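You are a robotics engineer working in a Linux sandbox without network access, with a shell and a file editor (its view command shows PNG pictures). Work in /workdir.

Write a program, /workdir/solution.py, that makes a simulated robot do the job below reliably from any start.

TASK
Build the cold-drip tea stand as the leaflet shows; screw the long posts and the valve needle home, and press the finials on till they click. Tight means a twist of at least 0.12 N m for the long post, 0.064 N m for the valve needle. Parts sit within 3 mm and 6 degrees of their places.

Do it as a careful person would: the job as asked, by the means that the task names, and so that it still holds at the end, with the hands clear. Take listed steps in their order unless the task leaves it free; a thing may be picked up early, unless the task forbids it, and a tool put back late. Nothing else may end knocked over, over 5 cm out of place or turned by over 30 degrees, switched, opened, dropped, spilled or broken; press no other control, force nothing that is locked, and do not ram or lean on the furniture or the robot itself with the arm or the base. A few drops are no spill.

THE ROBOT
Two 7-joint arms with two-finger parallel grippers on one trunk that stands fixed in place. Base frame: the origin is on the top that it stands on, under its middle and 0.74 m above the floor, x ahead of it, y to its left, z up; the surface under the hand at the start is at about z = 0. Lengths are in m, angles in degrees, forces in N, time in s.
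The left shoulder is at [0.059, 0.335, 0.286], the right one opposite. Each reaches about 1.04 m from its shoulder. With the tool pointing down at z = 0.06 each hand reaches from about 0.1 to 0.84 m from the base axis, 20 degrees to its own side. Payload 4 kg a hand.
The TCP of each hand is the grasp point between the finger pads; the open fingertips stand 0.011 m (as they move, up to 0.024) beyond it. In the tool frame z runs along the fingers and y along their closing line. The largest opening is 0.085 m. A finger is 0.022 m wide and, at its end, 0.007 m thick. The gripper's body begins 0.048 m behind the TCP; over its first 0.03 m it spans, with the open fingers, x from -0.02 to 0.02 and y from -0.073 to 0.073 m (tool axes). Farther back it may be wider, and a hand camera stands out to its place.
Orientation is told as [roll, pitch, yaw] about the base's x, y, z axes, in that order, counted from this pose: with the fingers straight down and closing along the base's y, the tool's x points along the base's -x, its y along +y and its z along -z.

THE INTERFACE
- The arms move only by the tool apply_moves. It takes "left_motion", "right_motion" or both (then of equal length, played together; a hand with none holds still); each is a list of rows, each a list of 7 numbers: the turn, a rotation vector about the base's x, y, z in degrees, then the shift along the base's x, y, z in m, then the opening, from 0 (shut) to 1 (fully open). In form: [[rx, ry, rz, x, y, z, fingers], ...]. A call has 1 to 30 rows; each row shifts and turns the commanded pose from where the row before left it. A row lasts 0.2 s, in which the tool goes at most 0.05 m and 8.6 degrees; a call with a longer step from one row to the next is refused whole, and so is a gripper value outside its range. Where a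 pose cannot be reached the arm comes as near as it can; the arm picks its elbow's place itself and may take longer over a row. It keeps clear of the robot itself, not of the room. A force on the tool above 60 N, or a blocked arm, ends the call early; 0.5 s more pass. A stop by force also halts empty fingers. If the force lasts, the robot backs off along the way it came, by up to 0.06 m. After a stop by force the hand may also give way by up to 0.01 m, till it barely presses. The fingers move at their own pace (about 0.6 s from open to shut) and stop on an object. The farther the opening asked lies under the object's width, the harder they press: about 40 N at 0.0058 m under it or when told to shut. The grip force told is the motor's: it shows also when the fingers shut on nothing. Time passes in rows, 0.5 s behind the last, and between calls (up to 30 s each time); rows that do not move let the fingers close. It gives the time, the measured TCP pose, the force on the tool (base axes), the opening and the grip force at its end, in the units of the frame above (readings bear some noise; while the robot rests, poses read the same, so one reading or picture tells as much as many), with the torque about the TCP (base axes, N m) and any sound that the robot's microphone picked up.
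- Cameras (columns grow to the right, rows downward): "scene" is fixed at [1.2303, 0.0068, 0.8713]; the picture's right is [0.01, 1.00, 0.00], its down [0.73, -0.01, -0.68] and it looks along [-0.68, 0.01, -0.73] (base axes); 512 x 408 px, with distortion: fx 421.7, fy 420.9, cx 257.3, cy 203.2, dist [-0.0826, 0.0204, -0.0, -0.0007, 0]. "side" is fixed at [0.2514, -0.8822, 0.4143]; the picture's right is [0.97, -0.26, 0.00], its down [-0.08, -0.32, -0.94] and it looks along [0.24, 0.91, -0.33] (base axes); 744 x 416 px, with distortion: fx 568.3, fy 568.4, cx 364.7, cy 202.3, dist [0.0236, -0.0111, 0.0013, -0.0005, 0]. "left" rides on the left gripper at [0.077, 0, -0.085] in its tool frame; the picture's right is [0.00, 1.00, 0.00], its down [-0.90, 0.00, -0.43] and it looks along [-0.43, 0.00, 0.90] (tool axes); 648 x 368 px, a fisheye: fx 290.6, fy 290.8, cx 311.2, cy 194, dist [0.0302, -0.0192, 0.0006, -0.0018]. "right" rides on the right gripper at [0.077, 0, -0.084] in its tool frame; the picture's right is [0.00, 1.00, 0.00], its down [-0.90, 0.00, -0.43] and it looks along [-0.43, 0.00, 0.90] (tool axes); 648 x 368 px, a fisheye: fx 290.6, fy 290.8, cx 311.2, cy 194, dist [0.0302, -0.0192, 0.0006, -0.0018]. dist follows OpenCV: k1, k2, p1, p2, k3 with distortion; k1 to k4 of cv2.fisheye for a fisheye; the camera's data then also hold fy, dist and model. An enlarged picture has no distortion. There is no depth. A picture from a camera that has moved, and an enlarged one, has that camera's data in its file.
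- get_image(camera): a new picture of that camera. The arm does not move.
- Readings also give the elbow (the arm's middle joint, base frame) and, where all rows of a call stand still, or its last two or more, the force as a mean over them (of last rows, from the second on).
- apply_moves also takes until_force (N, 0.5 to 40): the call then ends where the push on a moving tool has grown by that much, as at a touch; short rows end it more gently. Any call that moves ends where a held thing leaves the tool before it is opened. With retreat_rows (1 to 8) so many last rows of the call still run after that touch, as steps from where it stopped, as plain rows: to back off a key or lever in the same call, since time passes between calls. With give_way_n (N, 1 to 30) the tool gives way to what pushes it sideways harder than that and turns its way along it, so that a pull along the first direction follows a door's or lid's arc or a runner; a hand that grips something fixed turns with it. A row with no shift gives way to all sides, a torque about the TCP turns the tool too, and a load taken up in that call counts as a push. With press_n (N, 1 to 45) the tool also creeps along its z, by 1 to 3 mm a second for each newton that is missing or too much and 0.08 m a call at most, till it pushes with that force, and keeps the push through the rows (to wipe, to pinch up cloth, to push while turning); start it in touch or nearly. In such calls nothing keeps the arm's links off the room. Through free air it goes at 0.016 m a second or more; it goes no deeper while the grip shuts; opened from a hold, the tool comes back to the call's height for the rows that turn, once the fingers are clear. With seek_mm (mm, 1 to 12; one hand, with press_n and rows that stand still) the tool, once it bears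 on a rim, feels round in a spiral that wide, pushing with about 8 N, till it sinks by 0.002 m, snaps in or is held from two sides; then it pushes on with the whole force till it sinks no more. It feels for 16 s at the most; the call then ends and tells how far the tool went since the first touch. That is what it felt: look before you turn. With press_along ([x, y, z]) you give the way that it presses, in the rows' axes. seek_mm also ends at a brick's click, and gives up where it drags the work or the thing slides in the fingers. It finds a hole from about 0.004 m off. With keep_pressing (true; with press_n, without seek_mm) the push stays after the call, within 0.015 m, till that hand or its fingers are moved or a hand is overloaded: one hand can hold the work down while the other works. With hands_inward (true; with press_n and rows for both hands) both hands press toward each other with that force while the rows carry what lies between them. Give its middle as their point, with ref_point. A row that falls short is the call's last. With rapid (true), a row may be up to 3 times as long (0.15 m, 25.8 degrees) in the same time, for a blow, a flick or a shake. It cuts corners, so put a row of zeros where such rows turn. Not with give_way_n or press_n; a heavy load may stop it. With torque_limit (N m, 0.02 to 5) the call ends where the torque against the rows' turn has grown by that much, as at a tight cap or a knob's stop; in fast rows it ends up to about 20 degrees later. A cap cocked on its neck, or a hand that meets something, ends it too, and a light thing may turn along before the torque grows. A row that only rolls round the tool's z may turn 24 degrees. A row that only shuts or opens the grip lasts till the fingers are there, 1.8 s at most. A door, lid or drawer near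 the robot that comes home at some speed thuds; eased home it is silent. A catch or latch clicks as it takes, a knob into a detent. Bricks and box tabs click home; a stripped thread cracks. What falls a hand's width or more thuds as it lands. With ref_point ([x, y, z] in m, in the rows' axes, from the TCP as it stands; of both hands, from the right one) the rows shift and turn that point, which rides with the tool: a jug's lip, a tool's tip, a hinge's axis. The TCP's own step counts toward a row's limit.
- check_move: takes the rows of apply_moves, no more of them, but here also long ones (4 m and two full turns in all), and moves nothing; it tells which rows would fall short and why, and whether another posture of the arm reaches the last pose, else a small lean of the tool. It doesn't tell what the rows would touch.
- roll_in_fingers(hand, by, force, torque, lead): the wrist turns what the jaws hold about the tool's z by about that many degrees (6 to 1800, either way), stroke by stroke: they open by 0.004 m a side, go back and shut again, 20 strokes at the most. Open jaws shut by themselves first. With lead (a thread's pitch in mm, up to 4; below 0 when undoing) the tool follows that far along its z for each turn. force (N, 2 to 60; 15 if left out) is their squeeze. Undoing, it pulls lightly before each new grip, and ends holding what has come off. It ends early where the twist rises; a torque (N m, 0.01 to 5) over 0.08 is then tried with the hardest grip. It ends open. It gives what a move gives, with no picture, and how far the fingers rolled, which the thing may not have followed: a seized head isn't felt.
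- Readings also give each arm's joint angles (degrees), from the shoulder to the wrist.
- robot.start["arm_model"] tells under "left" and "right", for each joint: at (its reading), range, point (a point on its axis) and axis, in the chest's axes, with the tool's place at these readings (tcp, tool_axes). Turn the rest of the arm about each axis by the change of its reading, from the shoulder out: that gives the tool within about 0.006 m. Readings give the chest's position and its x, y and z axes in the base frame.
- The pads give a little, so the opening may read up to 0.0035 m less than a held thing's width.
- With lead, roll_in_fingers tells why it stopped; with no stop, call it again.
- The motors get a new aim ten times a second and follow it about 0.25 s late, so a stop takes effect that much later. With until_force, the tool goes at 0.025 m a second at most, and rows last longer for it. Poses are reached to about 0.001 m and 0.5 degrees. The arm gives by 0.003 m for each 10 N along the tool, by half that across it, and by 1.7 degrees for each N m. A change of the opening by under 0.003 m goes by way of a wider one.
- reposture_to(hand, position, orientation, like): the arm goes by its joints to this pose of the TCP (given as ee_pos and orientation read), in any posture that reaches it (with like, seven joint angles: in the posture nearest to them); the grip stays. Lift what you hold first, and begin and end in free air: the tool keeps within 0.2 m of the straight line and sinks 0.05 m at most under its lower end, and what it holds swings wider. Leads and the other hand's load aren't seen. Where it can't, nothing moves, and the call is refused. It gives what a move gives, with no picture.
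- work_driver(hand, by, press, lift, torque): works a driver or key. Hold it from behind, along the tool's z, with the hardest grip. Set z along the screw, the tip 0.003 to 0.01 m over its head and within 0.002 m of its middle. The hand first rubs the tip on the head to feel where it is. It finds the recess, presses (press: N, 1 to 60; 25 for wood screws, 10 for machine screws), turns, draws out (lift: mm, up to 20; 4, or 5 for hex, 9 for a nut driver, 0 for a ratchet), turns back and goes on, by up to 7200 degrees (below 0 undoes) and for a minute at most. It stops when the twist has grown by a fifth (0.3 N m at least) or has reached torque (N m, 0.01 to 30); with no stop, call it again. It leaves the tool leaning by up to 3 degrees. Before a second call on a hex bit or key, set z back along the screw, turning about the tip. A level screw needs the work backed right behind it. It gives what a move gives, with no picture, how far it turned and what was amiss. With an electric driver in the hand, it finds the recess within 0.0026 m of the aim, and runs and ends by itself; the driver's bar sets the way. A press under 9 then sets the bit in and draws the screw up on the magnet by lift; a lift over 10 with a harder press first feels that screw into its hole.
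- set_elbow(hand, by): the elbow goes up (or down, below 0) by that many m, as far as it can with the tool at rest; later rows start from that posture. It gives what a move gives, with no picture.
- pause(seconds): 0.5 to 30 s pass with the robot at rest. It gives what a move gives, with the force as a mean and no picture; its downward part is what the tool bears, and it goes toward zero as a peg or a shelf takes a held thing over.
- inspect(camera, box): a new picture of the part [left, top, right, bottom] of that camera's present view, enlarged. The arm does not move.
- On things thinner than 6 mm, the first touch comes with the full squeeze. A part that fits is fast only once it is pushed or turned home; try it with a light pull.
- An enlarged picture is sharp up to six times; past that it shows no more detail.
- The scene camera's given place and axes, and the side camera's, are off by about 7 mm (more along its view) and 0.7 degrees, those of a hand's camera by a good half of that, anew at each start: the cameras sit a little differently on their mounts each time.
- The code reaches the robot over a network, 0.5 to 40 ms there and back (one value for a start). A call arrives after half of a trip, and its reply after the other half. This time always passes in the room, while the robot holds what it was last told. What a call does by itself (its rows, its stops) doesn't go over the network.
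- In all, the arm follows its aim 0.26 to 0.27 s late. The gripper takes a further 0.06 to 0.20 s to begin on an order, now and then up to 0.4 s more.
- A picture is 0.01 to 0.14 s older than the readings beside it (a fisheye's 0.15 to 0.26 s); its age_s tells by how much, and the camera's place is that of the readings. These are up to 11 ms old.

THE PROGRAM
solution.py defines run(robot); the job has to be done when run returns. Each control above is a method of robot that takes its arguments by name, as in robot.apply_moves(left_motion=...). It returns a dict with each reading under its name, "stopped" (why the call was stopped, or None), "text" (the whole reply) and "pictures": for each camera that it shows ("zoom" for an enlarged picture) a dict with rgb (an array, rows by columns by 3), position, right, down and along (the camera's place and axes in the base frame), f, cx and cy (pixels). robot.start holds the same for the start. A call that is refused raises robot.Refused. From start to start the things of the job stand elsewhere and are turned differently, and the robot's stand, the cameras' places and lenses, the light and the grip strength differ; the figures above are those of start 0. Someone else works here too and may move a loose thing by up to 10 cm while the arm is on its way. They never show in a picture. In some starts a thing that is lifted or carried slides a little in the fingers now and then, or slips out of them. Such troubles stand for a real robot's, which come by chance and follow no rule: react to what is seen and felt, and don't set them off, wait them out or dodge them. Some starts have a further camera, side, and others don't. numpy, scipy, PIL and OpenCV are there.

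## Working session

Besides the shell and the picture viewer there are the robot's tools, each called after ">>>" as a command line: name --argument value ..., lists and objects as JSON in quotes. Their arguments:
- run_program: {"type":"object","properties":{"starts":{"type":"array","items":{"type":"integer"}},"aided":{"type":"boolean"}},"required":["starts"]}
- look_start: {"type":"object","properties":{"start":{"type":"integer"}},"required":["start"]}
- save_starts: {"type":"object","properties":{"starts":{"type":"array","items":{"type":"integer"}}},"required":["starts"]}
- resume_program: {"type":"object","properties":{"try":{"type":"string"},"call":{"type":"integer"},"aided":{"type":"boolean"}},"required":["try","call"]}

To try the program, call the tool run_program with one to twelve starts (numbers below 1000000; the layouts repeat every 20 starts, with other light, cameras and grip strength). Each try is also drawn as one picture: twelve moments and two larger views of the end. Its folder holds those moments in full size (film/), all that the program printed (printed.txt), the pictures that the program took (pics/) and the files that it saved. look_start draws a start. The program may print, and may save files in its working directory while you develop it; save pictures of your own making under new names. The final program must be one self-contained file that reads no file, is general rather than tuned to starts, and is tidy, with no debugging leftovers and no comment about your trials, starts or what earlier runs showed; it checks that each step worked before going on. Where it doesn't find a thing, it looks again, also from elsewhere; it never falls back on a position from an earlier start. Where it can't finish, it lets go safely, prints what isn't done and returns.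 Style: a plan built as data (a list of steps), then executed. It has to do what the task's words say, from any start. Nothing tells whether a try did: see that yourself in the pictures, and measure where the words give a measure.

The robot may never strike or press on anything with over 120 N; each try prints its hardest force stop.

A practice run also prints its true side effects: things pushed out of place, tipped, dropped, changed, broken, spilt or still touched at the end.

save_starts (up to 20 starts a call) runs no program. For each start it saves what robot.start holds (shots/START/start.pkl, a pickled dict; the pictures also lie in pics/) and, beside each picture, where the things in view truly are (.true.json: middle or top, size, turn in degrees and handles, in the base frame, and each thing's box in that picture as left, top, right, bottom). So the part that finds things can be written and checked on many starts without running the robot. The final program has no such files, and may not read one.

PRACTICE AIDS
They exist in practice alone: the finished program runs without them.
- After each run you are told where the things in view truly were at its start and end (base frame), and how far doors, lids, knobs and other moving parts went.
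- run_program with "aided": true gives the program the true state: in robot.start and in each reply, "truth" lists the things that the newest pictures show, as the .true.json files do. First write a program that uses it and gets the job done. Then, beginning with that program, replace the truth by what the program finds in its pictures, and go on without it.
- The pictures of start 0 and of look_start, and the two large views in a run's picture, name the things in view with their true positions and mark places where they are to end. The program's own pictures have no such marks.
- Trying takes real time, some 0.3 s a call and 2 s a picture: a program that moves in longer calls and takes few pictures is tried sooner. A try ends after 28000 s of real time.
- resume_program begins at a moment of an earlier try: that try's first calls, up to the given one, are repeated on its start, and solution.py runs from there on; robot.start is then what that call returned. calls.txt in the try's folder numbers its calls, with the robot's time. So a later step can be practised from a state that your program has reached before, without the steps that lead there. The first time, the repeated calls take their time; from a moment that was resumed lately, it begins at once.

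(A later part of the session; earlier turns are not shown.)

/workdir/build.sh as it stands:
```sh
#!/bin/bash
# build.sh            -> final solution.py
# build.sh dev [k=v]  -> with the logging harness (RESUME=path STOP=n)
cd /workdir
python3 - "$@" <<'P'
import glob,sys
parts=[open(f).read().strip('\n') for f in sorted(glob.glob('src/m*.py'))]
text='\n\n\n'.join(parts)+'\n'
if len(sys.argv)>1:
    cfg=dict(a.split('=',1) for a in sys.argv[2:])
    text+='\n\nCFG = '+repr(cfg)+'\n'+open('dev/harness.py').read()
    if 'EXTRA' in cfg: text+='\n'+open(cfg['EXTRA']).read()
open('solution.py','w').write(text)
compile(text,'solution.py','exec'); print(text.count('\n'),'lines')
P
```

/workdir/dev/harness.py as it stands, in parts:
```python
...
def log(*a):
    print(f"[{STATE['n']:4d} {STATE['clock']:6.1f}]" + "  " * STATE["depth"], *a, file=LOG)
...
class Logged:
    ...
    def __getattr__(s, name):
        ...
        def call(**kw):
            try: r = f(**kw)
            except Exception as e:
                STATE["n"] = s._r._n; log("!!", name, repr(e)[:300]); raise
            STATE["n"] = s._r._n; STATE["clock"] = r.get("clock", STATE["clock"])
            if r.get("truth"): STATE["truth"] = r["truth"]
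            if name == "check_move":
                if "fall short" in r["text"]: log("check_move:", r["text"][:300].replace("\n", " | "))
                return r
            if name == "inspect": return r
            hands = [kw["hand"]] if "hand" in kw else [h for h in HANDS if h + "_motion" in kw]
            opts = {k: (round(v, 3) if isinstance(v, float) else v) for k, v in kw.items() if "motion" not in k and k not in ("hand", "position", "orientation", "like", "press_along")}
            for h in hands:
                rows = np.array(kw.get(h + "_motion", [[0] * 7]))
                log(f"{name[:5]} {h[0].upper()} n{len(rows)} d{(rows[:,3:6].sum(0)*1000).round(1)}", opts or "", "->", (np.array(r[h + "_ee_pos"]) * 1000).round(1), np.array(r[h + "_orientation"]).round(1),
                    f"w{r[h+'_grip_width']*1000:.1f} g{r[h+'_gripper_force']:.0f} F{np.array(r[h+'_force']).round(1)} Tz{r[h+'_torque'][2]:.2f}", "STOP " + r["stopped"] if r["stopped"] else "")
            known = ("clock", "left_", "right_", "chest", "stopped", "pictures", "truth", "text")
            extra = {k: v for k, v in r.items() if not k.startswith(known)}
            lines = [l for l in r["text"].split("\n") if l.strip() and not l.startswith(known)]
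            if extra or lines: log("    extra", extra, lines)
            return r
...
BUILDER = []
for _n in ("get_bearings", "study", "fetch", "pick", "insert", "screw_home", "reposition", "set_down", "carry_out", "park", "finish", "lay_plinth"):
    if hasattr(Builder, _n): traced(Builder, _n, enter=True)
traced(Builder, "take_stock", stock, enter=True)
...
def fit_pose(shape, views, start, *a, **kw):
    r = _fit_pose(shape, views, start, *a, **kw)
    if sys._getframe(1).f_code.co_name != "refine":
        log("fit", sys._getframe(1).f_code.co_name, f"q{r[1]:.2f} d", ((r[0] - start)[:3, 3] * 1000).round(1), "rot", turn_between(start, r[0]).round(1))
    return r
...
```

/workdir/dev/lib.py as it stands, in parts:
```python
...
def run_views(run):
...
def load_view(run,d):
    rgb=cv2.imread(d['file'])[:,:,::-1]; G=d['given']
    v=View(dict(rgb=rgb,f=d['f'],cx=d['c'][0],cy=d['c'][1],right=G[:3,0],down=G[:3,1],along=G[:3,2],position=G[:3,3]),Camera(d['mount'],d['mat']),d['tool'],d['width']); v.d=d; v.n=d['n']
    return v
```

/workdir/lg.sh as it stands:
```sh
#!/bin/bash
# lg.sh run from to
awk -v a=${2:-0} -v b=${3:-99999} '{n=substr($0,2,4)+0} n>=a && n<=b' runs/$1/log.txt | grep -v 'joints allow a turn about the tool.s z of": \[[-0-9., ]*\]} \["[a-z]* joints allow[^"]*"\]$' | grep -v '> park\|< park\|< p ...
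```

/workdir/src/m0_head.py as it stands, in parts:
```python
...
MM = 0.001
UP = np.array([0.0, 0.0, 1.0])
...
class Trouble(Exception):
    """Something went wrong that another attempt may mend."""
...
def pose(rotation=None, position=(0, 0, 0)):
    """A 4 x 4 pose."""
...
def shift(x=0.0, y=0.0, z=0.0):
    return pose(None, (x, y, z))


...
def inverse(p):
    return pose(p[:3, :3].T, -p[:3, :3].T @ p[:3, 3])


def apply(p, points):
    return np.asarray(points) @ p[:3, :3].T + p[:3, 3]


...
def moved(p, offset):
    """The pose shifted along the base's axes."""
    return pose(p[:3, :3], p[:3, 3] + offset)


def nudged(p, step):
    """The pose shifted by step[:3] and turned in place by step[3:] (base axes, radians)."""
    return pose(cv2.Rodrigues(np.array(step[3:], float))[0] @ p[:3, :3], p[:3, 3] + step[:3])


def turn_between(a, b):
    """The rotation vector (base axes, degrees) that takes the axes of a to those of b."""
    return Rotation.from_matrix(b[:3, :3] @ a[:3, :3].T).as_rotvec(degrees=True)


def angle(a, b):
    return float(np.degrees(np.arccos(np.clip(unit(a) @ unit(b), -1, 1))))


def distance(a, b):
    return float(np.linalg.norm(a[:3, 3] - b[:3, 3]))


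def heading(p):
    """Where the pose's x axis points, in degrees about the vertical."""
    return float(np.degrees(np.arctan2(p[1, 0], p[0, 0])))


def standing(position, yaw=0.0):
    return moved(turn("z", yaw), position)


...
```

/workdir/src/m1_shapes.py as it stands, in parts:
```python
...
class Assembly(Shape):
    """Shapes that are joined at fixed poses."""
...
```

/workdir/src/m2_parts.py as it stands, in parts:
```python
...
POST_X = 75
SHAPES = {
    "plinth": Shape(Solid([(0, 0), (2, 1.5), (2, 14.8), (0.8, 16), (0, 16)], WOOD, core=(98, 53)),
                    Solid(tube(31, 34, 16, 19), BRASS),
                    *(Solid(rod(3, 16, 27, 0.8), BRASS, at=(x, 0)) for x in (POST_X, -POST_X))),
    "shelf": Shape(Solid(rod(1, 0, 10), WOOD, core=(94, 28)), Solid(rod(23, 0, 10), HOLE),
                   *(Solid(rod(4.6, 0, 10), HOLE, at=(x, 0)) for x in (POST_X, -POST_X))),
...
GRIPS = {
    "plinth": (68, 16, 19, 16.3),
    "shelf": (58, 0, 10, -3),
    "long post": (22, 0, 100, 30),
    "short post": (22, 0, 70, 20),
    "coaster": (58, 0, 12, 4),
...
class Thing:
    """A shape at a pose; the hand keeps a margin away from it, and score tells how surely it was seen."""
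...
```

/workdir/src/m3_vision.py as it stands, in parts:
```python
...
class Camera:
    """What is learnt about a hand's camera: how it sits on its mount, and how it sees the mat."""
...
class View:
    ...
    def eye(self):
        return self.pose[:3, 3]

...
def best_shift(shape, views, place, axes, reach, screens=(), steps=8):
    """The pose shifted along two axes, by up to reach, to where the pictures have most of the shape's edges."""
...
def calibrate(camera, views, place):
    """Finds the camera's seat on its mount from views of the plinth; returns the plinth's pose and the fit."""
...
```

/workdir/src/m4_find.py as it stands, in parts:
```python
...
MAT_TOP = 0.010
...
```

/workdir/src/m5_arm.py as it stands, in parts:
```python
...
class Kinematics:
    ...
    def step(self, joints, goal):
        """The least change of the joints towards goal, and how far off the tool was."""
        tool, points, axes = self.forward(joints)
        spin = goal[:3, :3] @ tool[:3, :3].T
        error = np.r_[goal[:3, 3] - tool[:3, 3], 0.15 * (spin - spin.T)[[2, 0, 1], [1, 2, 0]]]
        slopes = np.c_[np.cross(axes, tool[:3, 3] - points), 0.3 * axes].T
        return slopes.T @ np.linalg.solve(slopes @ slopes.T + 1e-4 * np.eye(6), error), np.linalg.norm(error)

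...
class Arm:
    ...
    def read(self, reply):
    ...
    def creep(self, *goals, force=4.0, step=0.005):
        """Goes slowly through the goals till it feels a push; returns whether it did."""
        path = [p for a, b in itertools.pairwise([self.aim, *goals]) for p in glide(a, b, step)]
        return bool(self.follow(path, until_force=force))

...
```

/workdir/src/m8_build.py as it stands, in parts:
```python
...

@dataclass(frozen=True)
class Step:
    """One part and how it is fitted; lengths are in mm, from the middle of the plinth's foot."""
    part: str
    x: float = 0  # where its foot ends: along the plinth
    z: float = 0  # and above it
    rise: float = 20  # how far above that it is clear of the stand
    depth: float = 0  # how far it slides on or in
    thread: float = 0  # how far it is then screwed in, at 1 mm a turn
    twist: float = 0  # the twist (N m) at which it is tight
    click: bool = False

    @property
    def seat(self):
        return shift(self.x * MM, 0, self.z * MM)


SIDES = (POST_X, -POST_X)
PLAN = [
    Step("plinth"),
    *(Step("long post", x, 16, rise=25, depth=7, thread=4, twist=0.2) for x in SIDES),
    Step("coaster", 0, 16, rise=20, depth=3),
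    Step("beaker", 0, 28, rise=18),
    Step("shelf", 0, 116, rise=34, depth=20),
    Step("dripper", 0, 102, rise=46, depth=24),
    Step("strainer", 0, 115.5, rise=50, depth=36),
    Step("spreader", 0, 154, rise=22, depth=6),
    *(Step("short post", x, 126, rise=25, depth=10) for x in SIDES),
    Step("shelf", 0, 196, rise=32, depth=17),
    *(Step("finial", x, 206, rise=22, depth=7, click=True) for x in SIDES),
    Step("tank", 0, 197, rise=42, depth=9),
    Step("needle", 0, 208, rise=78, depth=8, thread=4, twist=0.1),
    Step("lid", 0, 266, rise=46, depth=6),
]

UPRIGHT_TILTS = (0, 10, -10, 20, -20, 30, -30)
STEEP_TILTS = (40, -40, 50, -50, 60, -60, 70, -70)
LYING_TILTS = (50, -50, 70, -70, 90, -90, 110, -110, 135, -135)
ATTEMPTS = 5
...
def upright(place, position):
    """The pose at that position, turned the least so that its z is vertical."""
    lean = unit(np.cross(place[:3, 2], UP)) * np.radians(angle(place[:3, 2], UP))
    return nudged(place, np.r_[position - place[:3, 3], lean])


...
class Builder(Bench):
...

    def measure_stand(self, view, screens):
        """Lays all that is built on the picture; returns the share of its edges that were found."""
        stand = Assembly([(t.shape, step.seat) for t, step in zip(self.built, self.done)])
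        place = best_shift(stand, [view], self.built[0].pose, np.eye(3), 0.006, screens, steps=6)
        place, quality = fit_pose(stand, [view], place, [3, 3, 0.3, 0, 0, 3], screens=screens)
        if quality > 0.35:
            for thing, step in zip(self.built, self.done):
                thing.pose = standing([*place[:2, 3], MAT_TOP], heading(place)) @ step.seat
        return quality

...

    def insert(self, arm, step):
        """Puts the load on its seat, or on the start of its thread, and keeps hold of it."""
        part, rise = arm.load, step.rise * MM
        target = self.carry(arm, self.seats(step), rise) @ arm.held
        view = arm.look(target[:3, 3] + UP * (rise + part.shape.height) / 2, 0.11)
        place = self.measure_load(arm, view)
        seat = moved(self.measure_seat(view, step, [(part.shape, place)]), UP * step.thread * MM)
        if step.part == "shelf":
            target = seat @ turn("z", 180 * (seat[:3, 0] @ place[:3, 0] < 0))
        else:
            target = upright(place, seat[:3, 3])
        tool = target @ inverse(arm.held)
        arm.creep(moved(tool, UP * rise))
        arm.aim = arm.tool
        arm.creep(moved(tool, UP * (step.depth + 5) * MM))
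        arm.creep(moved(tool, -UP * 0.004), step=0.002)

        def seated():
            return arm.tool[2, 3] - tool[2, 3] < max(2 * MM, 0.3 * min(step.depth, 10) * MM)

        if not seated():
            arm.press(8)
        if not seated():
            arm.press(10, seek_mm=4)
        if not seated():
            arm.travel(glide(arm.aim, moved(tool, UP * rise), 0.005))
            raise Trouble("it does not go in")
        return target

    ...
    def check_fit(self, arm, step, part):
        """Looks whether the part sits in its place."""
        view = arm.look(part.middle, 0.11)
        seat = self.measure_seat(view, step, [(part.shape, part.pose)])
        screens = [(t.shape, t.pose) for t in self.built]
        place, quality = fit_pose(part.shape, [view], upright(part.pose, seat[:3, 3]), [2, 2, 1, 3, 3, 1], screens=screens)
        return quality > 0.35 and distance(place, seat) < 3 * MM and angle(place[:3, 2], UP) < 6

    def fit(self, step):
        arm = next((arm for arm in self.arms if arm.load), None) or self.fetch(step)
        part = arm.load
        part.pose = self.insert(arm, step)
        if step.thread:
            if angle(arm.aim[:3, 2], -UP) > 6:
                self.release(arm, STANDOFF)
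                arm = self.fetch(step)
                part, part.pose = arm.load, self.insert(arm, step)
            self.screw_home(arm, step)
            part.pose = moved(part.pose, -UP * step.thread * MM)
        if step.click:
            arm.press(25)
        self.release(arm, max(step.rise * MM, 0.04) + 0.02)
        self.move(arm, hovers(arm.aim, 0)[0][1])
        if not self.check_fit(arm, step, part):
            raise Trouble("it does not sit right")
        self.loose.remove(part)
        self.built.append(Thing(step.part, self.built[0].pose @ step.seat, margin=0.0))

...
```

View /workdir/pics/sv.png

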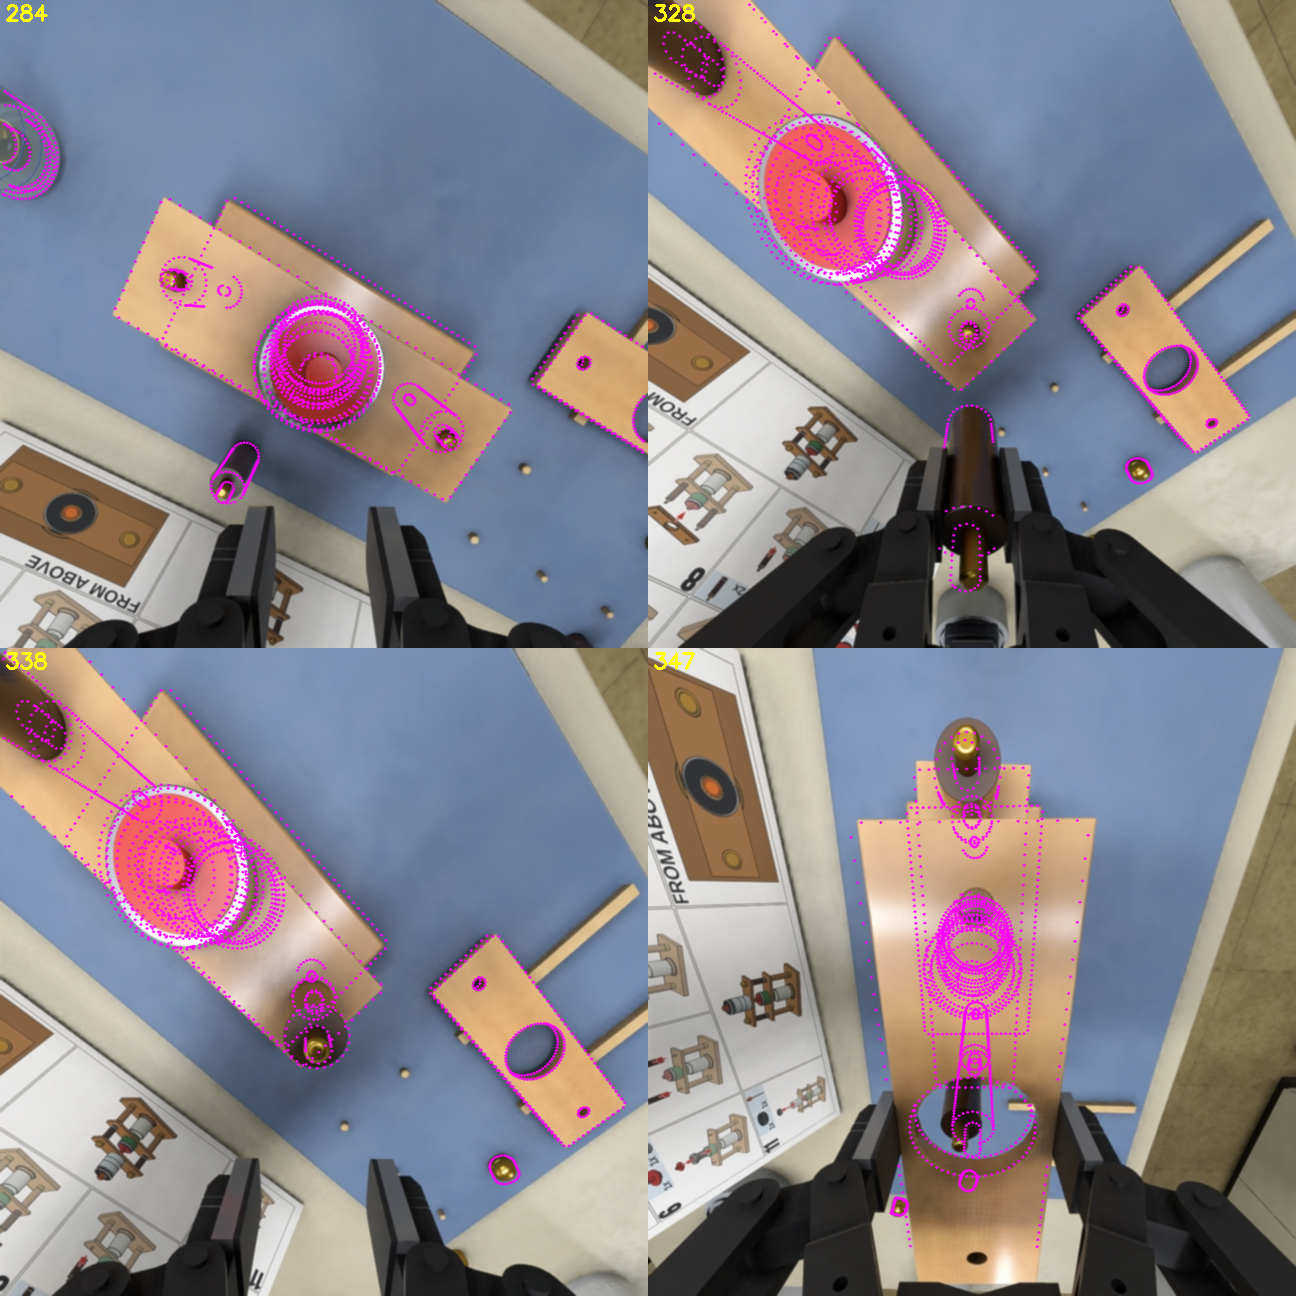

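```bash
cd /workdir && cat > dev/c2.py <<'EOF'
exec(open('/workdir/dev/lib.py').read())
run='013_start0'; V=run_views(run)
def errs(hand,cam):
    out=[];ys=[]
    for n,d in V.items():
        if d['hand']!=hand or n<72: continue
        v=load_view(run,d); v.camera=cam
        if d['load']:
            sh=SHAPES[d['load']]; fr=pose(d['tool'][:3,:3],apply(d['tool']@d['held'],UP*np.mean(GRIPS[d['load']][1:3])*MM))
            p,q=fit_pose(sh,[v],d['tool']@d['held'],[1.5,1,2,1,3,.7],fr)
            if d['load']!='shelf': ys.append(apply(inverse(d['tool'])@p,UP*np.mean(GRIPS[d['load']][1:3])*MM)[1]*1000)
        elif n in (73,95,115,128,141,169,186,205,222,239,270,304,322,341):
            ax=v.pose[:3,2]; k,p=min([(k,p) for k,p in d['things'] if k in GRIPS],key=lambda t:angle(apply(t[1],SHAPES[t[0]].middle)-v.eye,ax))
            p=best_shift(SHAPES[k],[v],p,np.eye(3),.006); p,q=fit_pose(SHAPES[k],[v],p,[2,2,.3,0,0,2],spreads=(2,1.5,1,.6,.4)); m=apply(p,SHAPES[k].middle)
            T=d['truth']; e=min([np.array(t['centre'])-m for t in T],key=np.linalg.norm)
            out.append((e@d['tool'][:3,:3])[:2]*1000)
    print(hand,'mount t',cam.mount[:3,3]*1000,'r',turn_between(np.eye(4),cam.mount)); print('  held y',np.round(ys,1)); print('  err tool',np.round(out,1).tolist())
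P0=standing([.484,.053,.0085],44.7)
for hand,far,close in (('left',[30,33,36],[101,147,155]),('right',[42,45,48],[79,90,175])):
    for sel in (far,far+close):
        cam=Camera(); cam.mat_colour=V[close[0]]['mat']; vs=[load_view(run,V[n]) for n in sel]
        for v in vs: v.camera=cam
        p,q=calibrate(cam,vs,P0); print(p[:3,3],q); errs(hand,cam)
EOF
OMP_NUM_THREADS=1 python3 dev/c2.py
```

```text
[0.4842 0.0524 0.0085] 0.9566891193389893
left mount t [ 1.0713 -3.2505 -1.3751] r [-0.1032 -0.5274 -0.2287]
  held y [0.6 1.3 0.3 1.5 1.3 0.2 0.3 0.9 0.6]
  err tool [[-0.5, -1.4], [-0.7, -1.7], [-1.3, -1.3], [-0.6, -0.0], [0.3, -1.5], [0.5, -1.1], [0.1, -1.3], [-0.4, -1.3], [-0.3, -1.4], [-0.5, -2.3], [0.2, -0.9]]
[0.4841 0.0521 0.0085] 0.8052520155906677
left mount t [-0.2798 -1.3626 -0.7517] r [ 0.224  -0.4447  0.1814]
  held y [-0.2  0.4 -0.3  0.2 -0.1  0.4  0.3  0.5  0.5]
  err tool [[0.6, -0.3], [-0.1, -0.4], [-0.3, -0.2], [0.5, 1.1], [1.3, -0.3], [0.6, 0.7], [1.0, -0.3], [0.4, -0.2], [0.8, -0.2], [0.5, -1.2], [1.2, 0.2]]
[0.4836 0.0533 0.0085] 0.9792060256004333
right mount t [0.9418 0.308  7.4849] r [-0.0787  0.1885  0.0786]
  held y [-1.1 -1.4]
  err tool [[-0.8, 1.7], [-0.8, 2.0], [-0.8, 1.2]]
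[0.4834 0.0527 0.0085] 0.8585251569747925
right mount t [2.5286 1.7281 7.853 ] r [ 0.2297  0.1869 -0.5886]
  held y [0.2 0.4]
  err tool [[-0.3, 0.2], [-0.1, 0.4], [-0.3, -0.3]]
```

```bash
cd /workdir && free -m && python3 - <<'EOF'
import re
s=open('src/m8_build.py').read()
a=s.index('@dataclass(frozen=True)'); b=s.index('UPRIGHT_TILTS =')
s=s[:a]+'''@dataclass(frozen=True)
class Step:
    """One part and how it is fitted; lengths are in mm, from the middle of the plinth's foot."""
    part: str
    on: str = None  # the part that gives it its place
    x: float = 0  # where its foot ends: along the plinth
    z: float = 0  # and above it
    rise: float = 20  # how far above that it is clear of the stand
    depth: float = 0  # how far it slides on or in
    thread: float = 0  # how far it is then screwed in, at 1 mm a turn
    twist: float = 0  # the twist (N m) at which it is tight
    click: bool = False

    @property
    def seat(self):
        return shift(self.x * MM, 0, self.z * MM)


SIDES = (POST_X, -POST_X)
PLAN = [
    Step("plinth"),
    *(Step("long post", "plinth", x, 16, rise=25, depth=7, thread=4, twist=0.2) for x in SIDES),
    Step("coaster", "plinth", 0, 16, rise=20, depth=3),
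    Step("beaker", "coaster", 0, 28, rise=18),
    Step("shelf", "long post", 0, 116, rise=34, depth=20),
    Step("dripper", "shelf", 0, 102, rise=46, depth=24),
    Step("strainer", "dripper", 0, 116, rise=50, depth=36),
    Step("spreader", "strainer", 0, 155, rise=22, depth=6),
    *(Step("short post", "long post", x, 126, rise=25, depth=10) for x in SIDES),
    Step("shelf", "short post", 0, 196, rise=32, depth=17),
    *(Step("finial", "short post", x, 206, rise=22, depth=7, click=True) for x in SIDES),
    Step("tank", "shelf", 0, 197, rise=42, depth=9),
    Step("needle", "tank", 0, 208, rise=78, depth=8, thread=4, twist=0.1),
    Step("lid", "tank", 0, 266, rise=46, depth=6),
]
FRAME = ("plinth", "long post", "shelf", "short post")

'''+s[b:]
a=s.index('    def measure_stand'); b=s.index('    def insert(')
s=s[:a]+'''    def fit_built(self, things, view, screens, sigma, reach=0.0):
        """Lays some of the built parts on the picture: how they have to be moved, and how well they then fit."""
        frame = self.built[0].pose
        shape = Assembly([(t.shape, inverse(frame) @ t.pose) for t in things])
        screens = screens + [(t.shape, t.pose) for t in self.built if t not in things]
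        place = best_shift(shape, [view], frame, np.eye(3), reach, screens) if reach else frame
        place, quality = fit_pose(shape, [view], place, sigma, screens=screens,
                                  spreads=[s for s in (3, 2, 1.5, 1, 0.6, 0.4) if s < 1.6 * sigma[0]])
        return standing([*place[:2, 3], MAT_TOP], heading(place)) @ inverse(frame), quality

    def measure_stand(self, view, screens):
        """Brings the place of all that is built up to date."""
        frame = [t for t in self.built if t.name in FRAME]
        motion, quality = self.fit_built(frame, view, screens, [1.5, 1.5, 0.3, 0, 0, 0.4])
        if quality < 0.7:
            wider = self.fit_built(frame, view, screens, [3, 3, 0.3, 0, 0, 3], reach=0.012)
            motion, quality = wider if wider[1] > quality + 0.2 else (motion, quality)
        if quality < 0.3:
            self.built[0].score = 0.0
            raise Trouble("the stand is not where it was")
        for thing in self.built:
            thing.pose = motion @ thing.pose

    def measure_seat(self, view, step, screens):
        """Where the step's part has to go, measured on the parts that it goes on."""
        self.measure_stand(view, screens)
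        plinth = self.built[0].pose
        if step.on == "plinth":
            return plinth @ step.seat
        hosts = [(thing, done) for thing, done in zip(self.built, self.done)
                 if thing.name == step.on and (done.x == step.x or step.part == "shelf")]
        offsets = []
        for thing, done in hosts[-2 if step.part == "shelf" else -1:]:
            motion, quality = self.fit_built([thing], view, screens, [0.7, 0.7, 0.2, 0, 0, 0.2])
            offsets.append(((motion if quality > 0.35 else np.eye(4)) @ thing.pose - plinth @ done.seat)[:3, 3])
        return moved(plinth @ step.seat, np.mean(offsets, 0) * [1, 1, 0])

'''+s[b:]
s=s.replace('''        arm.creep(moved(tool, UP * (step.depth + 5) * MM))
''','''        arm.creep(moved(tool, UP * (step.depth + 5) * MM))
        arm.aim = moved(arm.aim, (arm.tool - arm.aim)[:3, 3] / 2)
''')
s=s.replace('''        return quality > 0.35 and distance(place, seat) < 3 * MM and angle(place[:3, 2], UP) < 6
''','''        part.pose = upright(place, [*place[:2, 3], seat[2, 3]])
        return quality > 0.35 and distance(place, seat) < 3 * MM and angle(place[:3, 2], UP) < 6
''')
s=s.replace('''Thing(step.part, self.built[0].pose @ step.seat, margin=0.0))''','''Thing(step.part, part.pose, margin=0.0))''')
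open('src/m8_build.py','w').write(s)
s=open('src/m2_parts.py').read()
s=s.replace("[(0, 0), (2, 1.5), (2, 14.8)","[(0, 0), (0.5, 0), (2, 1.5), (2, 14.8)")
open('src/m2_parts.py','w').write(s)
s=open('dev/harness.py').read()
s=s.replace('''            known = ("clock",''','''            known = ("left joints allow", "right joints allow", "clock",''')
s=s.replace('''"lay_plinth"):''','''"lay_plinth"):\n    if _n == "park": continue''')
s=s.replace('''        log("fit", sys._getframe(1).f_code.co_name, f"q{r[1]:.2f} d", ((r[0] - start)[:3, 3] * 1000).round(1), "rot", turn_between(start, r[0]).round(1))''',
'''        who = sys._getframe(1).f_code.co_name; who = sys._getframe(2).f_code.co_name if who == "fit_built" else who
        log("fit", who, f"q{r[1]:.2f} d", ((r[0] - start)[:3, 3] * 1000).round(1), "rot", turn_between(start, r[0]).round(1))''')
open('dev/harness.py','w').write(s)
EOF
cat > dev/x1.py <<'EOF'
def after_resume(b, robot):
    P0=standing([.484,.052,.01],44.7)
    for t,st in zip(b.built,b.done): t.pose=P0@st.seat
    for a,t,r in zip(b.arms,([-.28,-1.36,-2.2],[2.53,1.73,6.4]),([.224,-.445,.181],[.23,.187,-.589])):
        a.camera.mount=nudged(np.eye(4),np.r_[np.array(t)*MM,np.radians(r)])
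    for t,p in zip([t for t in b.loose if t.name=='finial'],([.256,-.181,.01],[.132,-.158,0])): t.pose=standing(p)
    log("start keys",list(robot.start))
EOF
./build.sh dev RESUME=runs/013_start0/ck11_338.pkl EXTRA=dev/x1.py; sed -n '335,340p' runs/013_start0/calls.txt
```

```text
               total        used        free      shared  buff/cache   available
Mem:            3984         324        3564          13         317        3660
Swap:              0           0           0
2026 lines
335 750.2 s check_move
336 751.2 s apply_moves
337 751.2 s inspect
338 751.9 s check_move
339 754.5 s apply_moves
340 754.5 s inspect
```

```bash
cd /workdir && sed -i 's/STATE\["n"\] = s._r._n;/STATE["n"] = s._r._n - 1;/g' dev/harness.py && ./build.sh dev RESUME=runs/013_start0/ck11_338.pkl EXTRA=dev/x1.py
```

```text
2026 lines
```

>>> resume_program --try "013_start0" --call 337 --aided true

```text
start 0: the program ran to its end; ended at 1381 s after 330 calls; force stops 0; side effects: none; picture: runs/014_start0/film.png
truly, at the start (base frame, m): stand plinth middle [0.484, 0.053, 0.024], turned 45.0 degrees; cork coaster middle [0.803, 0.095, 0.016], turned 104.0 degrees; white beaker middle [0.549, -0.103, 0.042], turned 164.0 degrees; stand shelf middle [0.371, -0.18, 0.025], turned 45.0 degrees; short post middle [0.173, -0.102, 0.054], turned 109.0 degrees; stand shelf middle [0.433, -0.243, 0.025], turned 45.0 degrees; short post middle [0.419, 0.131, 0.054], turned 158.0 degrees; green dripper middle [0.555, 0.209, 0.035], turned 45.0 degrees; leaf strainer middle [0.795, 0.308, 0.023], turned 106.0 degrees; red spreader middle [0.673, 0.055, 0.022], turned -132.0 degrees; water tank middle [0.658, 0.209, 0.048], turned -144.0 degrees; tank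 lid middle [0.724, 0.386, 0.008], turned 56.0 degrees; long post middle [0.202, -0.131, 0.07], turned 45.0 degrees; brass finial middle [0.132, -0.158, 0.01], turned 173.0 degrees; long post middle [0.251, -0.081, 0.07], turned 45.0 degrees; brass finial middle [0.256, -0.181, 0.02], turned -144.0 degrees
truly, at the end (base frame, m): stand plinth middle [0.484, 0.052, 0.024], turned 45.0 degrees; cork coaster middle [0.483, 0.052, 0.032], turned 168.0 degrees; white beaker middle [0.483, 0.052, 0.07], turned 118.0 degrees; stand shelf middle [0.484, 0.052, 0.211], turned 45.0 degrees; short post middle [0.537, 0.105, 0.18], turned 109.0 degrees; stand shelf middle [0.484, 0.052, 0.131], turned 45.0 degrees; short post middle [0.43, -0.001, 0.18], turned 157.0 degrees; green dripper middle [0.484, 0.05, 0.137], turned 51.0 degrees; leaf strainer middle [0.483, 0.049, 0.149], turned 95.0 degrees; red spreader middle [0.484, 0.048, 0.177], turned -134.0 degrees; water tank middle [0.658, 0.209, 0.048], turned -144.0 degrees; tank lid middle [0.724, 0.386, 0.008], turned 56.0 degrees; long post middle [0.43, 0.0, 0.086], turned 46.0 degrees; brass finial middle [0.33, 0.021, 0.02], turned -30.0 degrees; long post middle [0.537, 0.105, 0.086], turned 5.0 degrees; brass finial middle [0.537, 0.105, 0.226], turned -145.0 degrees
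[45] finial: the left arm did not get through (it fell short)
[60] finial: the left arm did not get through (it fell short)
[66] finial: it slipped out of the fingers
[245] finial: it slipped out of the fingers
[320] finial: it does not go in
[320] Not done: finial, finial, tank, needle, lid
clock 1381 calls 330 cpu 142 mem 527
```

```bash
cd /workdir; W=210 ./lg.sh 014_start0 0 70 | sed 's/\[\[.*\]\]//'
```

```text
[ 0 0.0] start keys ['stopped', 'text', 'clock', 'left_ee_pos', 'left_orientation', 'left_force', 'left_torque', 'left_grip_width', 'left_gripper_force', 'left_joint angles', 'left_elbow', 'right_ee_pos', 'righ
[ 0 0.0] > carry_out shelf@0,196
[ 0 0.0] > fetch shelf@0,196
[ 0 0.0] < choose_grasp [shelf(370.0,-179.9,20.0 h44.6)s0.50] list7  0.032 = [left,shelf(370.0,-179.9,20.0 h44.6)s0.50,Grasp(t0 o76 held(0.0,
[ 0 0.0] > pick left shelf(370.0,-179.9,20.0 h44.6)s0.50 Grasp(t0 o76 held(0.0,0.0,17.3 z=(0.000,0.000,-1.000) h180.0))
[ 2 754.2] apply L n10 d[ -18.5 -180.9 -152.6] -> [ 369.8 -179.6 100.8] [ 0. -0.2 -135.3] w75.9 g0 F[-0.7 0.4 -0.4] Tz-0.01 
[ 3 754.2] look left [ 370. -180. 25.] r119 dist180 f426
[ 3 754.2] fit confirm q0.99 d [ 0.4 -0.2 0.1] rot [-0. 0. -0.3]
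[ 3 754.2] < confirm left shelf(370.0,-179.9,20.0 h44.6)s0.50 = True
[ 3 754.2] truth stand shelf [ 0.6 0.2 -0.1] yaw 45.0 tilt 0 z [0.02, 0.03]
[ 4 757.7] apply L n14 d[ 0.6 -0.6 -63.4] {'until_force': 4.0} -> [ 371.2 -180.1 38.5] [ 0.1 0.2 -135.8] w75.9 g0 F[ 0.5 -1. -0.3] Tz-0.01 
[ 5 759.5] apply L n2 d[0. 0. 0.] -> [ 370.9 -180. 38.6] [ 0.2 0.2 -135.8] w58.4 g39 F[ 0.3 0.1 -0.2] Tz0.00 
[ 6 761.9] apply L n9 d[ 0. 0. 65.] -> [ 371.3 -180.3 103.7] [ 0.2 0.3 -135.8] w58.4 g40 F[-0.1 1.6 -0.1] Tz-0.01 
[ 6 761.9] > insert left shelf@0,196
[ 8 765.9] apply L n16 d[ 85.4 204.4 154.1] -> [456.2 23.8 258.1] [ 0.2 0.2 -135.4] w58.4 g40 F[ 0.1 0.2 -1. ] Tz-0.01 
[ 9 765.9] look left [484. 52. 227.] r110 dist124 f324
[ 9 765.9] fit measure_load q0.90 d [ 0.1 -0.3 0.7] rot [-0.1 0. -0. ]
[ 9 765.9] held (-0.7,0.3,17.8 z=(0.005,0.003,-1.000) h179.9)
[ 9 765.9] truth stand shelf [ 0. 0.9 -0.3] yaw 45.0 tilt 0 z [0.239, 0.25]
[ 9 765.9] fit measure_stand q0.71 d [ 0.1 -0.2 0. ] rot [-0. 0. -0.5]
[ 9 765.9] fit measure_seat q0.99 d [0.1 0.1 0. ] rot [ 0. 0. -0.]
[ 9 765.9] fit measure_seat q0.59 d [-0.2 -0.1 0. ] rot [-0. -0. -0.]
[ 9 765.9] < measure_seat view9 shelf@0,196  = (484.0,51.8,206.0 h44.2)
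[ 10 768.5] apply L n9 d[28.4 28.2 -0.7] {'until_force': 4.0} -> [484.5 52.3 256.4] [ 0.2 0.1 -135.9] w58.4 g40 F[-0.1 0.3 -0.2] Tz-0.01 
[ 11 769.7] apply L n3 d[ -0.3 0.2 -10.6] {'until_force': 4.0} -> [484. 52.3 246.4] [ 0.2 0.9 -135.9] w58.4 g40 F[0.5 0.5 0.9] Tz0.04 
[ 12 773.1] apply L n14 d[ 0.1 0.1 -26.3] {'until_force': 4.0} -> [484.4 52.3 224.6] [ 0.2 0.4 -135.9] w57.9 g39 F[-0.5 0. 1.5] Tz0.01 STOP  14 (left hand)
[ 12 773.1] < insert = (484.0,51.8,206.0 h-135.8)
[ 13 774.8] apply L n2 d[0. 0. 0.] -> [484.5 52.3 224.6] [ 0.3 0.4 -135.9] w70.0 g0 F[-0.2 -0.1 0.2] Tz0.02 
[ 14 776.8] apply L n7 d[ 0. 0. 60.] -> [484.4 53.3 284.8] [ 0.3 0.4 -135.9] w70.0 g0 F[-0.2 0. -0.5] Tz0.00 
[ 16 777.8] apply L n2 d[-28.7 -27.8 0. ] -> [456. 24.4 284.4] [ 0.3 0.6 -135.8] w70.0 g0 F[ 0.6 0.1 -0.9] Tz0.01 
[ 17 777.8] look left [484. 52. 211.] r110 dist165 f403
[ 17 777.8] fit measure_stand q0.92 d [-0.2 0.4 0. ] rot [-0. -0. -0.1]
[ 17 777.8] fit measure_seat q0.91 d [0. 0. 0.] rot [-0. 0. 0.]
[ 17 777.8] fit measure_seat q0.88 d [-0.1 -0. 0. ] rot [-0. -0. -0.]
[ 17 777.8] < measure_seat view17 shelf@0,196  = (483.8,52.3,206.0 h44.2)
[ 17 777.8] fit check_fit q1.00 d [ 0.7 -0.1 0.5] rot [-0.1 0.1 -0.1]
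[ 17 777.8] < check_fit left shelf@0,196 shelf(484.0,51.8,206.0 h-135.8)s0.75 = True
[ 17 777.8] truth stand shelf [ 0.2 -0.3 -0. ] yaw 45.0 tilt 0 z [0.206, 0.216]
[ 17 777.8] < carry_out = True cpu1.3
[ 17 777.8] > carry_out finial@75,206
[ 17 777.8] > fetch finial@75,206
[ 17 777.8] > study right finial(256.0,-181.0,10.0 h0.0)s0.40
[ 19 781.2] apply L n13 d[ 16. 430. 107.1] -> [471.6 454.8 391.2] [ 0. 0.2 -162.9] w70.0 g0 F[ 0.4 -0.2 -0.2] Tz0.00 
[ 21 784.8] apply R n15 d[-253.9 285. -256.6] -> [ 215.7 -169.7 135.2] [ 0. 0.4 162.9] w85.3 g0 F[ 0. 0.5 -0.7] Tz-0.02 
[ 22 784.8] look right [ 256. -181. 20.] r55 dist198 f1099
[ 24 787.5] apply R n10 d[ 14.2 -43.6 60. ] -> [ 231.5 -214. 195.1] [ -0.1 0.5 -127.3] w85.3 g0 F[ 0.5 -0.3 -0.1] Tz0.01 
[ 25 787.5] look right [ 256. -181. 20.] r55 dist257 f1396
[ 27 790.1] apply R n10 d[ 45.9 -1.6 -60. ] -> [ 276.2 -215.3 134.8] [ 0. 0.4 -57.1] w85.3 g0 F[ 0. 0.3 -0.1] Tz0.01 
[ 28 790.1] look right [ 256. -181. 20.] r55 dist198 f1103
[ 28 790.1] < study = True
[ 28 790.1] < choose_grasp [finial(255.3,-180.3,10.0 h0.0)s0.89] list7 list24 0.022 = [left,finial(255.3,-180.3,10.0 h0.0)s0.89,Grasp(t0 o40 held(0.0,0.0,26.7 z=(0.000,0.000,-1.000) h180.0))] cpu1.1
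[ 28 790.1] > pick left finial(255.3,-180.3,10.0 h0.0)s0.89 Grasp(t0 o40 held(0.0,0.0,26.7 z=(0.000,0.000,-1.000) h180.0))
[ 30 796.8] apply R n21 d[ 193.9 -239.7 256.6] -> [ 471. -455.4 391.4] [ -0.2 0.4 163. ] w85.3 g0 F[ 0.1 0.5 -0.2] Tz0.01 
[ 32 801.8] apply L n22 d[-216.4 -634.8 -290. ] -> [ 254.4 -180.2 101.6] [ -0.1 -0.1 -164.9] w39.7 g0 F[ 1.4 0.6 -0.1] Tz-0.01 
[ 33 801.8] look left [ 255. -180. 20.] r35 dist185 f1525
[ 33 801.8] fit confirm q0.97 d [ 0.2 -0.1 -0. ] rot [-0. 0. 0.]
[ 33 801.8] < confirm left finial(255.3,-180.3,10.0 h0.0)s0.89 = True
[ 33 801.8] truth brass finial [ 0.5 -0.5 0. ] yaw -144.0 tilt 0 z [0.01, 0.03]
[ 34 805.0] apply L n13 d[ 1.1 -0.3 -64.9] {'until_force': 4.0} -> [ 255.7 -181.4 36.7] [ 0. -0.1 -164.9] w39.7 g0 F[-0.2 0.3 -0.5] Tz0.00 
[ 35 806.4] apply L n2 d[0. 0. 0.] -> [ 256.1 -181.2 36.4] [ 0. 0.2 -164.9] w21.8 g39 F[0.6 0.6 0. ] Tz0.01 
[ 36 808.7] apply L n9 d[ 0. 0. 65.] -> [ 256.2 -181.4 102.6] [ 0. 0.2 -164.9] w21.8 g40 F[-0.5 0.2 -0.6] Tz0.00 
[ 36 808.7] > insert left finial@75,206
[ 38 813.2] apply L n18 d[243.7 275.2 162.7] -> [502. 93.3 264.8] [ 0.2 0.4 -165.4] w21.8 g40 F[0.5 0.3 0. ] Tz-0.02 
[ 39 813.2] look left [538. 105. 237.] r110 dist122 f324
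[ 39 813.2] fit measure_load q0.84 d [ 0.1 -0.3 -0.2] rot [-0. 0. -0.]
[ 39 813.2] held (-0.4,0.3,26.6 z=(0.004,0.000,-1.000) h-179.9)
[ 39 813.2] truth brass finial [ 1.2 0.1 -0.2] yaw -145.0 tilt 0 z [0.238, 0.259]
[ 39 813.2] fit measure_stand q0.86 d [-1.1 -0.1 -0. ] rot [ 0. -0. -0.2]
[ 39 813.2] fit measure_seat q0.91 d [ 0.1 -0. -0. ] rot [-0. 0. -0.]
[ 39 813.2] < measure_seat view39 finial@75,206  = (536.7,104.2,216.0 h44.0)
[ 40 815.6] apply L n8 d[37.7 9.8 0.2] {'until_force': 4.0} -> [538.1 103.2 264.1] [ 0.2 0.4 -165.4] w21.8 g39 F[ 0.1 -0.8 -1.1] Tz0.01 
[ 41 816.5] apply L n2 d[-1.2 1.4 -9.5] {'until_force': 4.0} -> [536.1 104.8 255.1] [ 0.2 0.4 -165.4] w21.8 g40 F[-0.1 0.9 -0.4] Tz0.02 
[ 42 819.0] apply L n9 d[ 0.4 -0.1 -16.2] {'until_force': 4.0} -> [536.5 104.7 243. ] [ -0.1 0.3 -165.4] w21.8 g39 F[-0.9 1.3 -0.6] Tz-0.01 STOP  9 (left hand)
[ 42 819.0] extra {'heard': 'snap'} ['heard: snap']
[ 42 819.0] < insert = (536.7,104.2,216.0 h-165.5)
[ 43 820.5] apply L n5 d[0. 0. 0.] {'press_n': 25} -> [538.6 103.7 242.4] [ 0.4 1.1 -165.4] w21.8 g40 F[-1.5 2.3 23.2] Tz-0.04 
[ 44 822.3] apply L n2 d[0. 0. 0.] -> [538.3 103.5 241.6] [ 0.3 1.1 -165.4] w33.8 g0 F[-0.3 -0.2 0.1] Tz0.00 
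[ 45 824.5] apply L n8 d[ 0. 0. 60.] -> [536.1 104.4 286.6] [ 0.1 0.2 -165.4] w33.8 g0 F[ 0.4 0.6 -0.1] Tz0.01 
[ 45 824.5] SAY finial: the left arm did not get through (it fell short)
[ 45 824.5] > fetch finial@75,206
[ 45 824.5] < choose_grasp [finial(536.7,104.2,216.0 h-165.5)s0.86] list7 list24 0.022 = [left,finial(536.7,104.2,216.0 h-165.5)s0.86,Grasp(t0 o40 held(0.0,0.0,26.7 z=(0.000,0.000,-1.000) h180.0))]
[ 45 824.5] > pick left finial(536.7,104.2,216.0 h-165.5)s0.86 Grasp(t0 o40 held(0.0,0.0,26.7 z=(0.000,0.000,-1.000) h180.0))
[ 47 826.2] apply L n2 d[ 0.6 -0.2 21.1] -> [537. 103.8 307.9] [ -0.4 0. -165.4] w40.2 g0 F[0.6 0.8 0.1] Tz0.00 
[ 48 826.2] look left [537. 104. 226.] r35 dist186 f1525
[ 48 826.2] fit confirm q1.00 d [-0.3 -0.5 0. ] rot [ 0. 0. -0.]
[ 48 826.2] < confirm left finial(536.7,104.2,216.0 h-165.5)s0.86 = True
[ 48 826.2] truth brass finial [ 1.6 0.3 -0. ] yaw -145.0 tilt 0 z [0.216, 0.236]
[ 49 829.7] apply L n14 d[ -1.6 0.9 -65.2] {'until_force': 4.0} -> [535.2 104.6 241.7] [ 0.1 -0.2 -165.4] w40.2 g0 F[ 0.5 -0.4 -0.6] Tz0.02 
[ 50 831.0] apply L n2 d[0. 0. 0.] -> [535.2 104.6 241.8] [ 0.1 -0.2 -165.4] w21.9 g39 F[-0.6 0.2 -0.6] Tz-0.02 
[ 51 833.4] apply L n9 d[ 0. 0. 65.] -> [535.2 104.9 307.1] [ 0. -0.1 -165.4] w21.9 g40 F[-0.2 -0.1 -0.9] Tz-0.01 
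[ 51 833.4] > insert left finial@75,206
[ 53 834.7] apply L n3 d[-37.7 -10.2 -44. ] -> [497.7 95. 262.4] [ 0.4 -0.2 -165.9] w21.9 g40 F[ 0.1 -0.4 -1.5] Tz0.01 
[ 54 834.7] look left [537. 104. 237.] r110 dist118 f324
[ 54 834.7] fit measure_load q1.00 d [ 0.1 -0.3 -0.2] rot [-0. 0.1 -0. ]
[ 54 834.7] held (0.3,0.3,26.0 z=(-0.002,0.002,-1.000) h-179.9)
[ 54 834.7] truth brass finial [1. 0.3 0.6] yaw -145.0 tilt 0 z [0.237, 0.257]
[ 54 834.7] fit measure_stand q0.45 d [-0.3 0.2 -0. ] rot [ 0. -0. 0.1]
[ 54 834.7] fit measure_stand q0.44 d [-0.3 1.7 -0. ] rot [ 0. -0. 0.1]
[ 54 834.7] fit measure_seat q0.31 d [ 0. -0. -0.] rot [-0. 0. -0.]
[ 54 834.7] < measure_seat view54 finial@75,206  = (536.3,104.5,216.0 h44.0)
[ 55 837.3] apply L n8 d[38.3 10.3 0.2] {'until_force': 4.0} -> [537. 104.8 263.2] [ 0.4 -0.2 -165.9] w21.9 g40 F[ 0.2 -0.7 -0.5] Tz0.02 
[ 56 838.2] apply L n2 d[-1. -0.1 -9.2] {'until_force': 4.0} -> [535.1 105. 253.4] [ -0.2 0. -165.9] w21.9 g40 F[ 0. 0. -0.4] Tz-0.01 
[ 57 840.5] apply L n8 d[ 0.4 -0.1 -15.7] {'until_force': 4.0} -> [535.7 104.7 241.9] [ -0.1 -0.1 -165.9] w21.9 g40 F[-0.4 -0.5 0.6] Tz-0.03 STOP  8 (left hand)
[ 57 840.5] < insert = (536.3,104.5,216.0 h-166.0)
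[ 58 842.1] apply L n5 d[0. 0. 0.] {'press_n': 25} -> [537.1 104.4 241.5] [ 0.4 0.7 -165.9] w21.9 g39 F[-2.3 1.1 23.7] Tz-0.02 
[ 59 844.1] apply L n2 d[0. 0. 0.] -> [536.5 104.7 241.5] [ 0.4 0.7 -165.9] w33.9 g0 F[ 0. -0.2 0.9] Tz-0.02 
[ 60 846.3] apply L n8 d[ 0. 0. 60.] -> [535.3 105.2 285.3] [ 0.1 0.1 -165.9] w33.9 g0 F[ 0.4 -0.4 0.7] Tz-0.01 
[ 60 846.3] SAY finial: the left arm did not get through (it fell short)
[ 60 846.3] > fetch finial@75,206
[ 60 846.3] < choose_grasp [finial(536.3,104.5,216.0 h-166.0)s0.84] list7 list24 0.022 = [left,finial(536.3,104.5,216.0 h-166.0)s0.84,Grasp(t0 o40 held(0.0,0.0,26.7 z=(0.000,0.000,-1.000) h180.0))]
[ 60 846.3] > pick left finial(536.3,104.5,216.0 h-166.0)s0.84 Grasp(t0 o40 held(0.0,0.0,26.7 z=(0.000,0.000,-1.000) h180.0))
[ 62 848.0] apply L n2 d[ 1. -0.7 22.4] -> [535.5 105. 308.6] [ 0.2 0.1 -165.9] w39.9 g0 F[-0.2 0.8 0.3] Tz-0.01 
[ 63 848.0] look left [536. 105. 226.] r35 dist187 f1525
[ 63 848.0] fit confirm q1.00 d [-0.8 -0.6 0. ] rot [0. 0. 0.]
[ 63 848.0] < confirm left finial(536.3,104.5,216.0 h-166.0)s0.84 = True
[ 63 848.0] truth brass finial [ 0.6 1.1 -0. ] yaw -145.0 tilt 0 z [0.216, 0.236]
[ 64 851.5] apply L n14 d[ 0.9 -0.1 -65.9] {'until_force': 4.0} -> [537.4 104.4 242.1] [ -0.4 0.1 -166.4] w39.9 g0 F[ 0. -0.3 -0.1] Tz0.04 
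[ 65 852.8] apply L n2 d[0. 0. 0.] -> [537.4 104.5 242.3] [ -0.5 -0.4 -166.4] w21.8 g40 F[-0.2 -0.6 0.6] Tz0.02 
[ 66 854.9] apply L n9 d[ 0. 0. 65.] -> [537.6 104.4 284.7] [ -0.2 0. -166.4] w0.0 g32 F[0.6 0.4 1.7] Tz0.00 STOP  8 (left hand): the held thing left the tool; the commanded pose is now the measured one
[ 66 854.9] SAY finial: it slipped out of the fingers
[ 66 854.9] > fetch finial@75,206
[ 66 854.9] > study right finial(132.0,-158.0,0.0 h0.0)s0.39
[ 68 857.7] apply L n11 d[-65.9 350.1 107. ] -> [470.6 454.6 390.8] [ -0.1 -0.1 -163.1] w0.0 g32 F[-0.1 0.1 0.4] Tz0.01 
[ 70 861.4] apply R n15 d[-377.9 308. -206.6] -> [ 92.4 -147.3 184.8] [ -0.2 0.6 163.1] w85.3 g0 F[ 0.1 -0.5 -0.5] Tz0.00 
```

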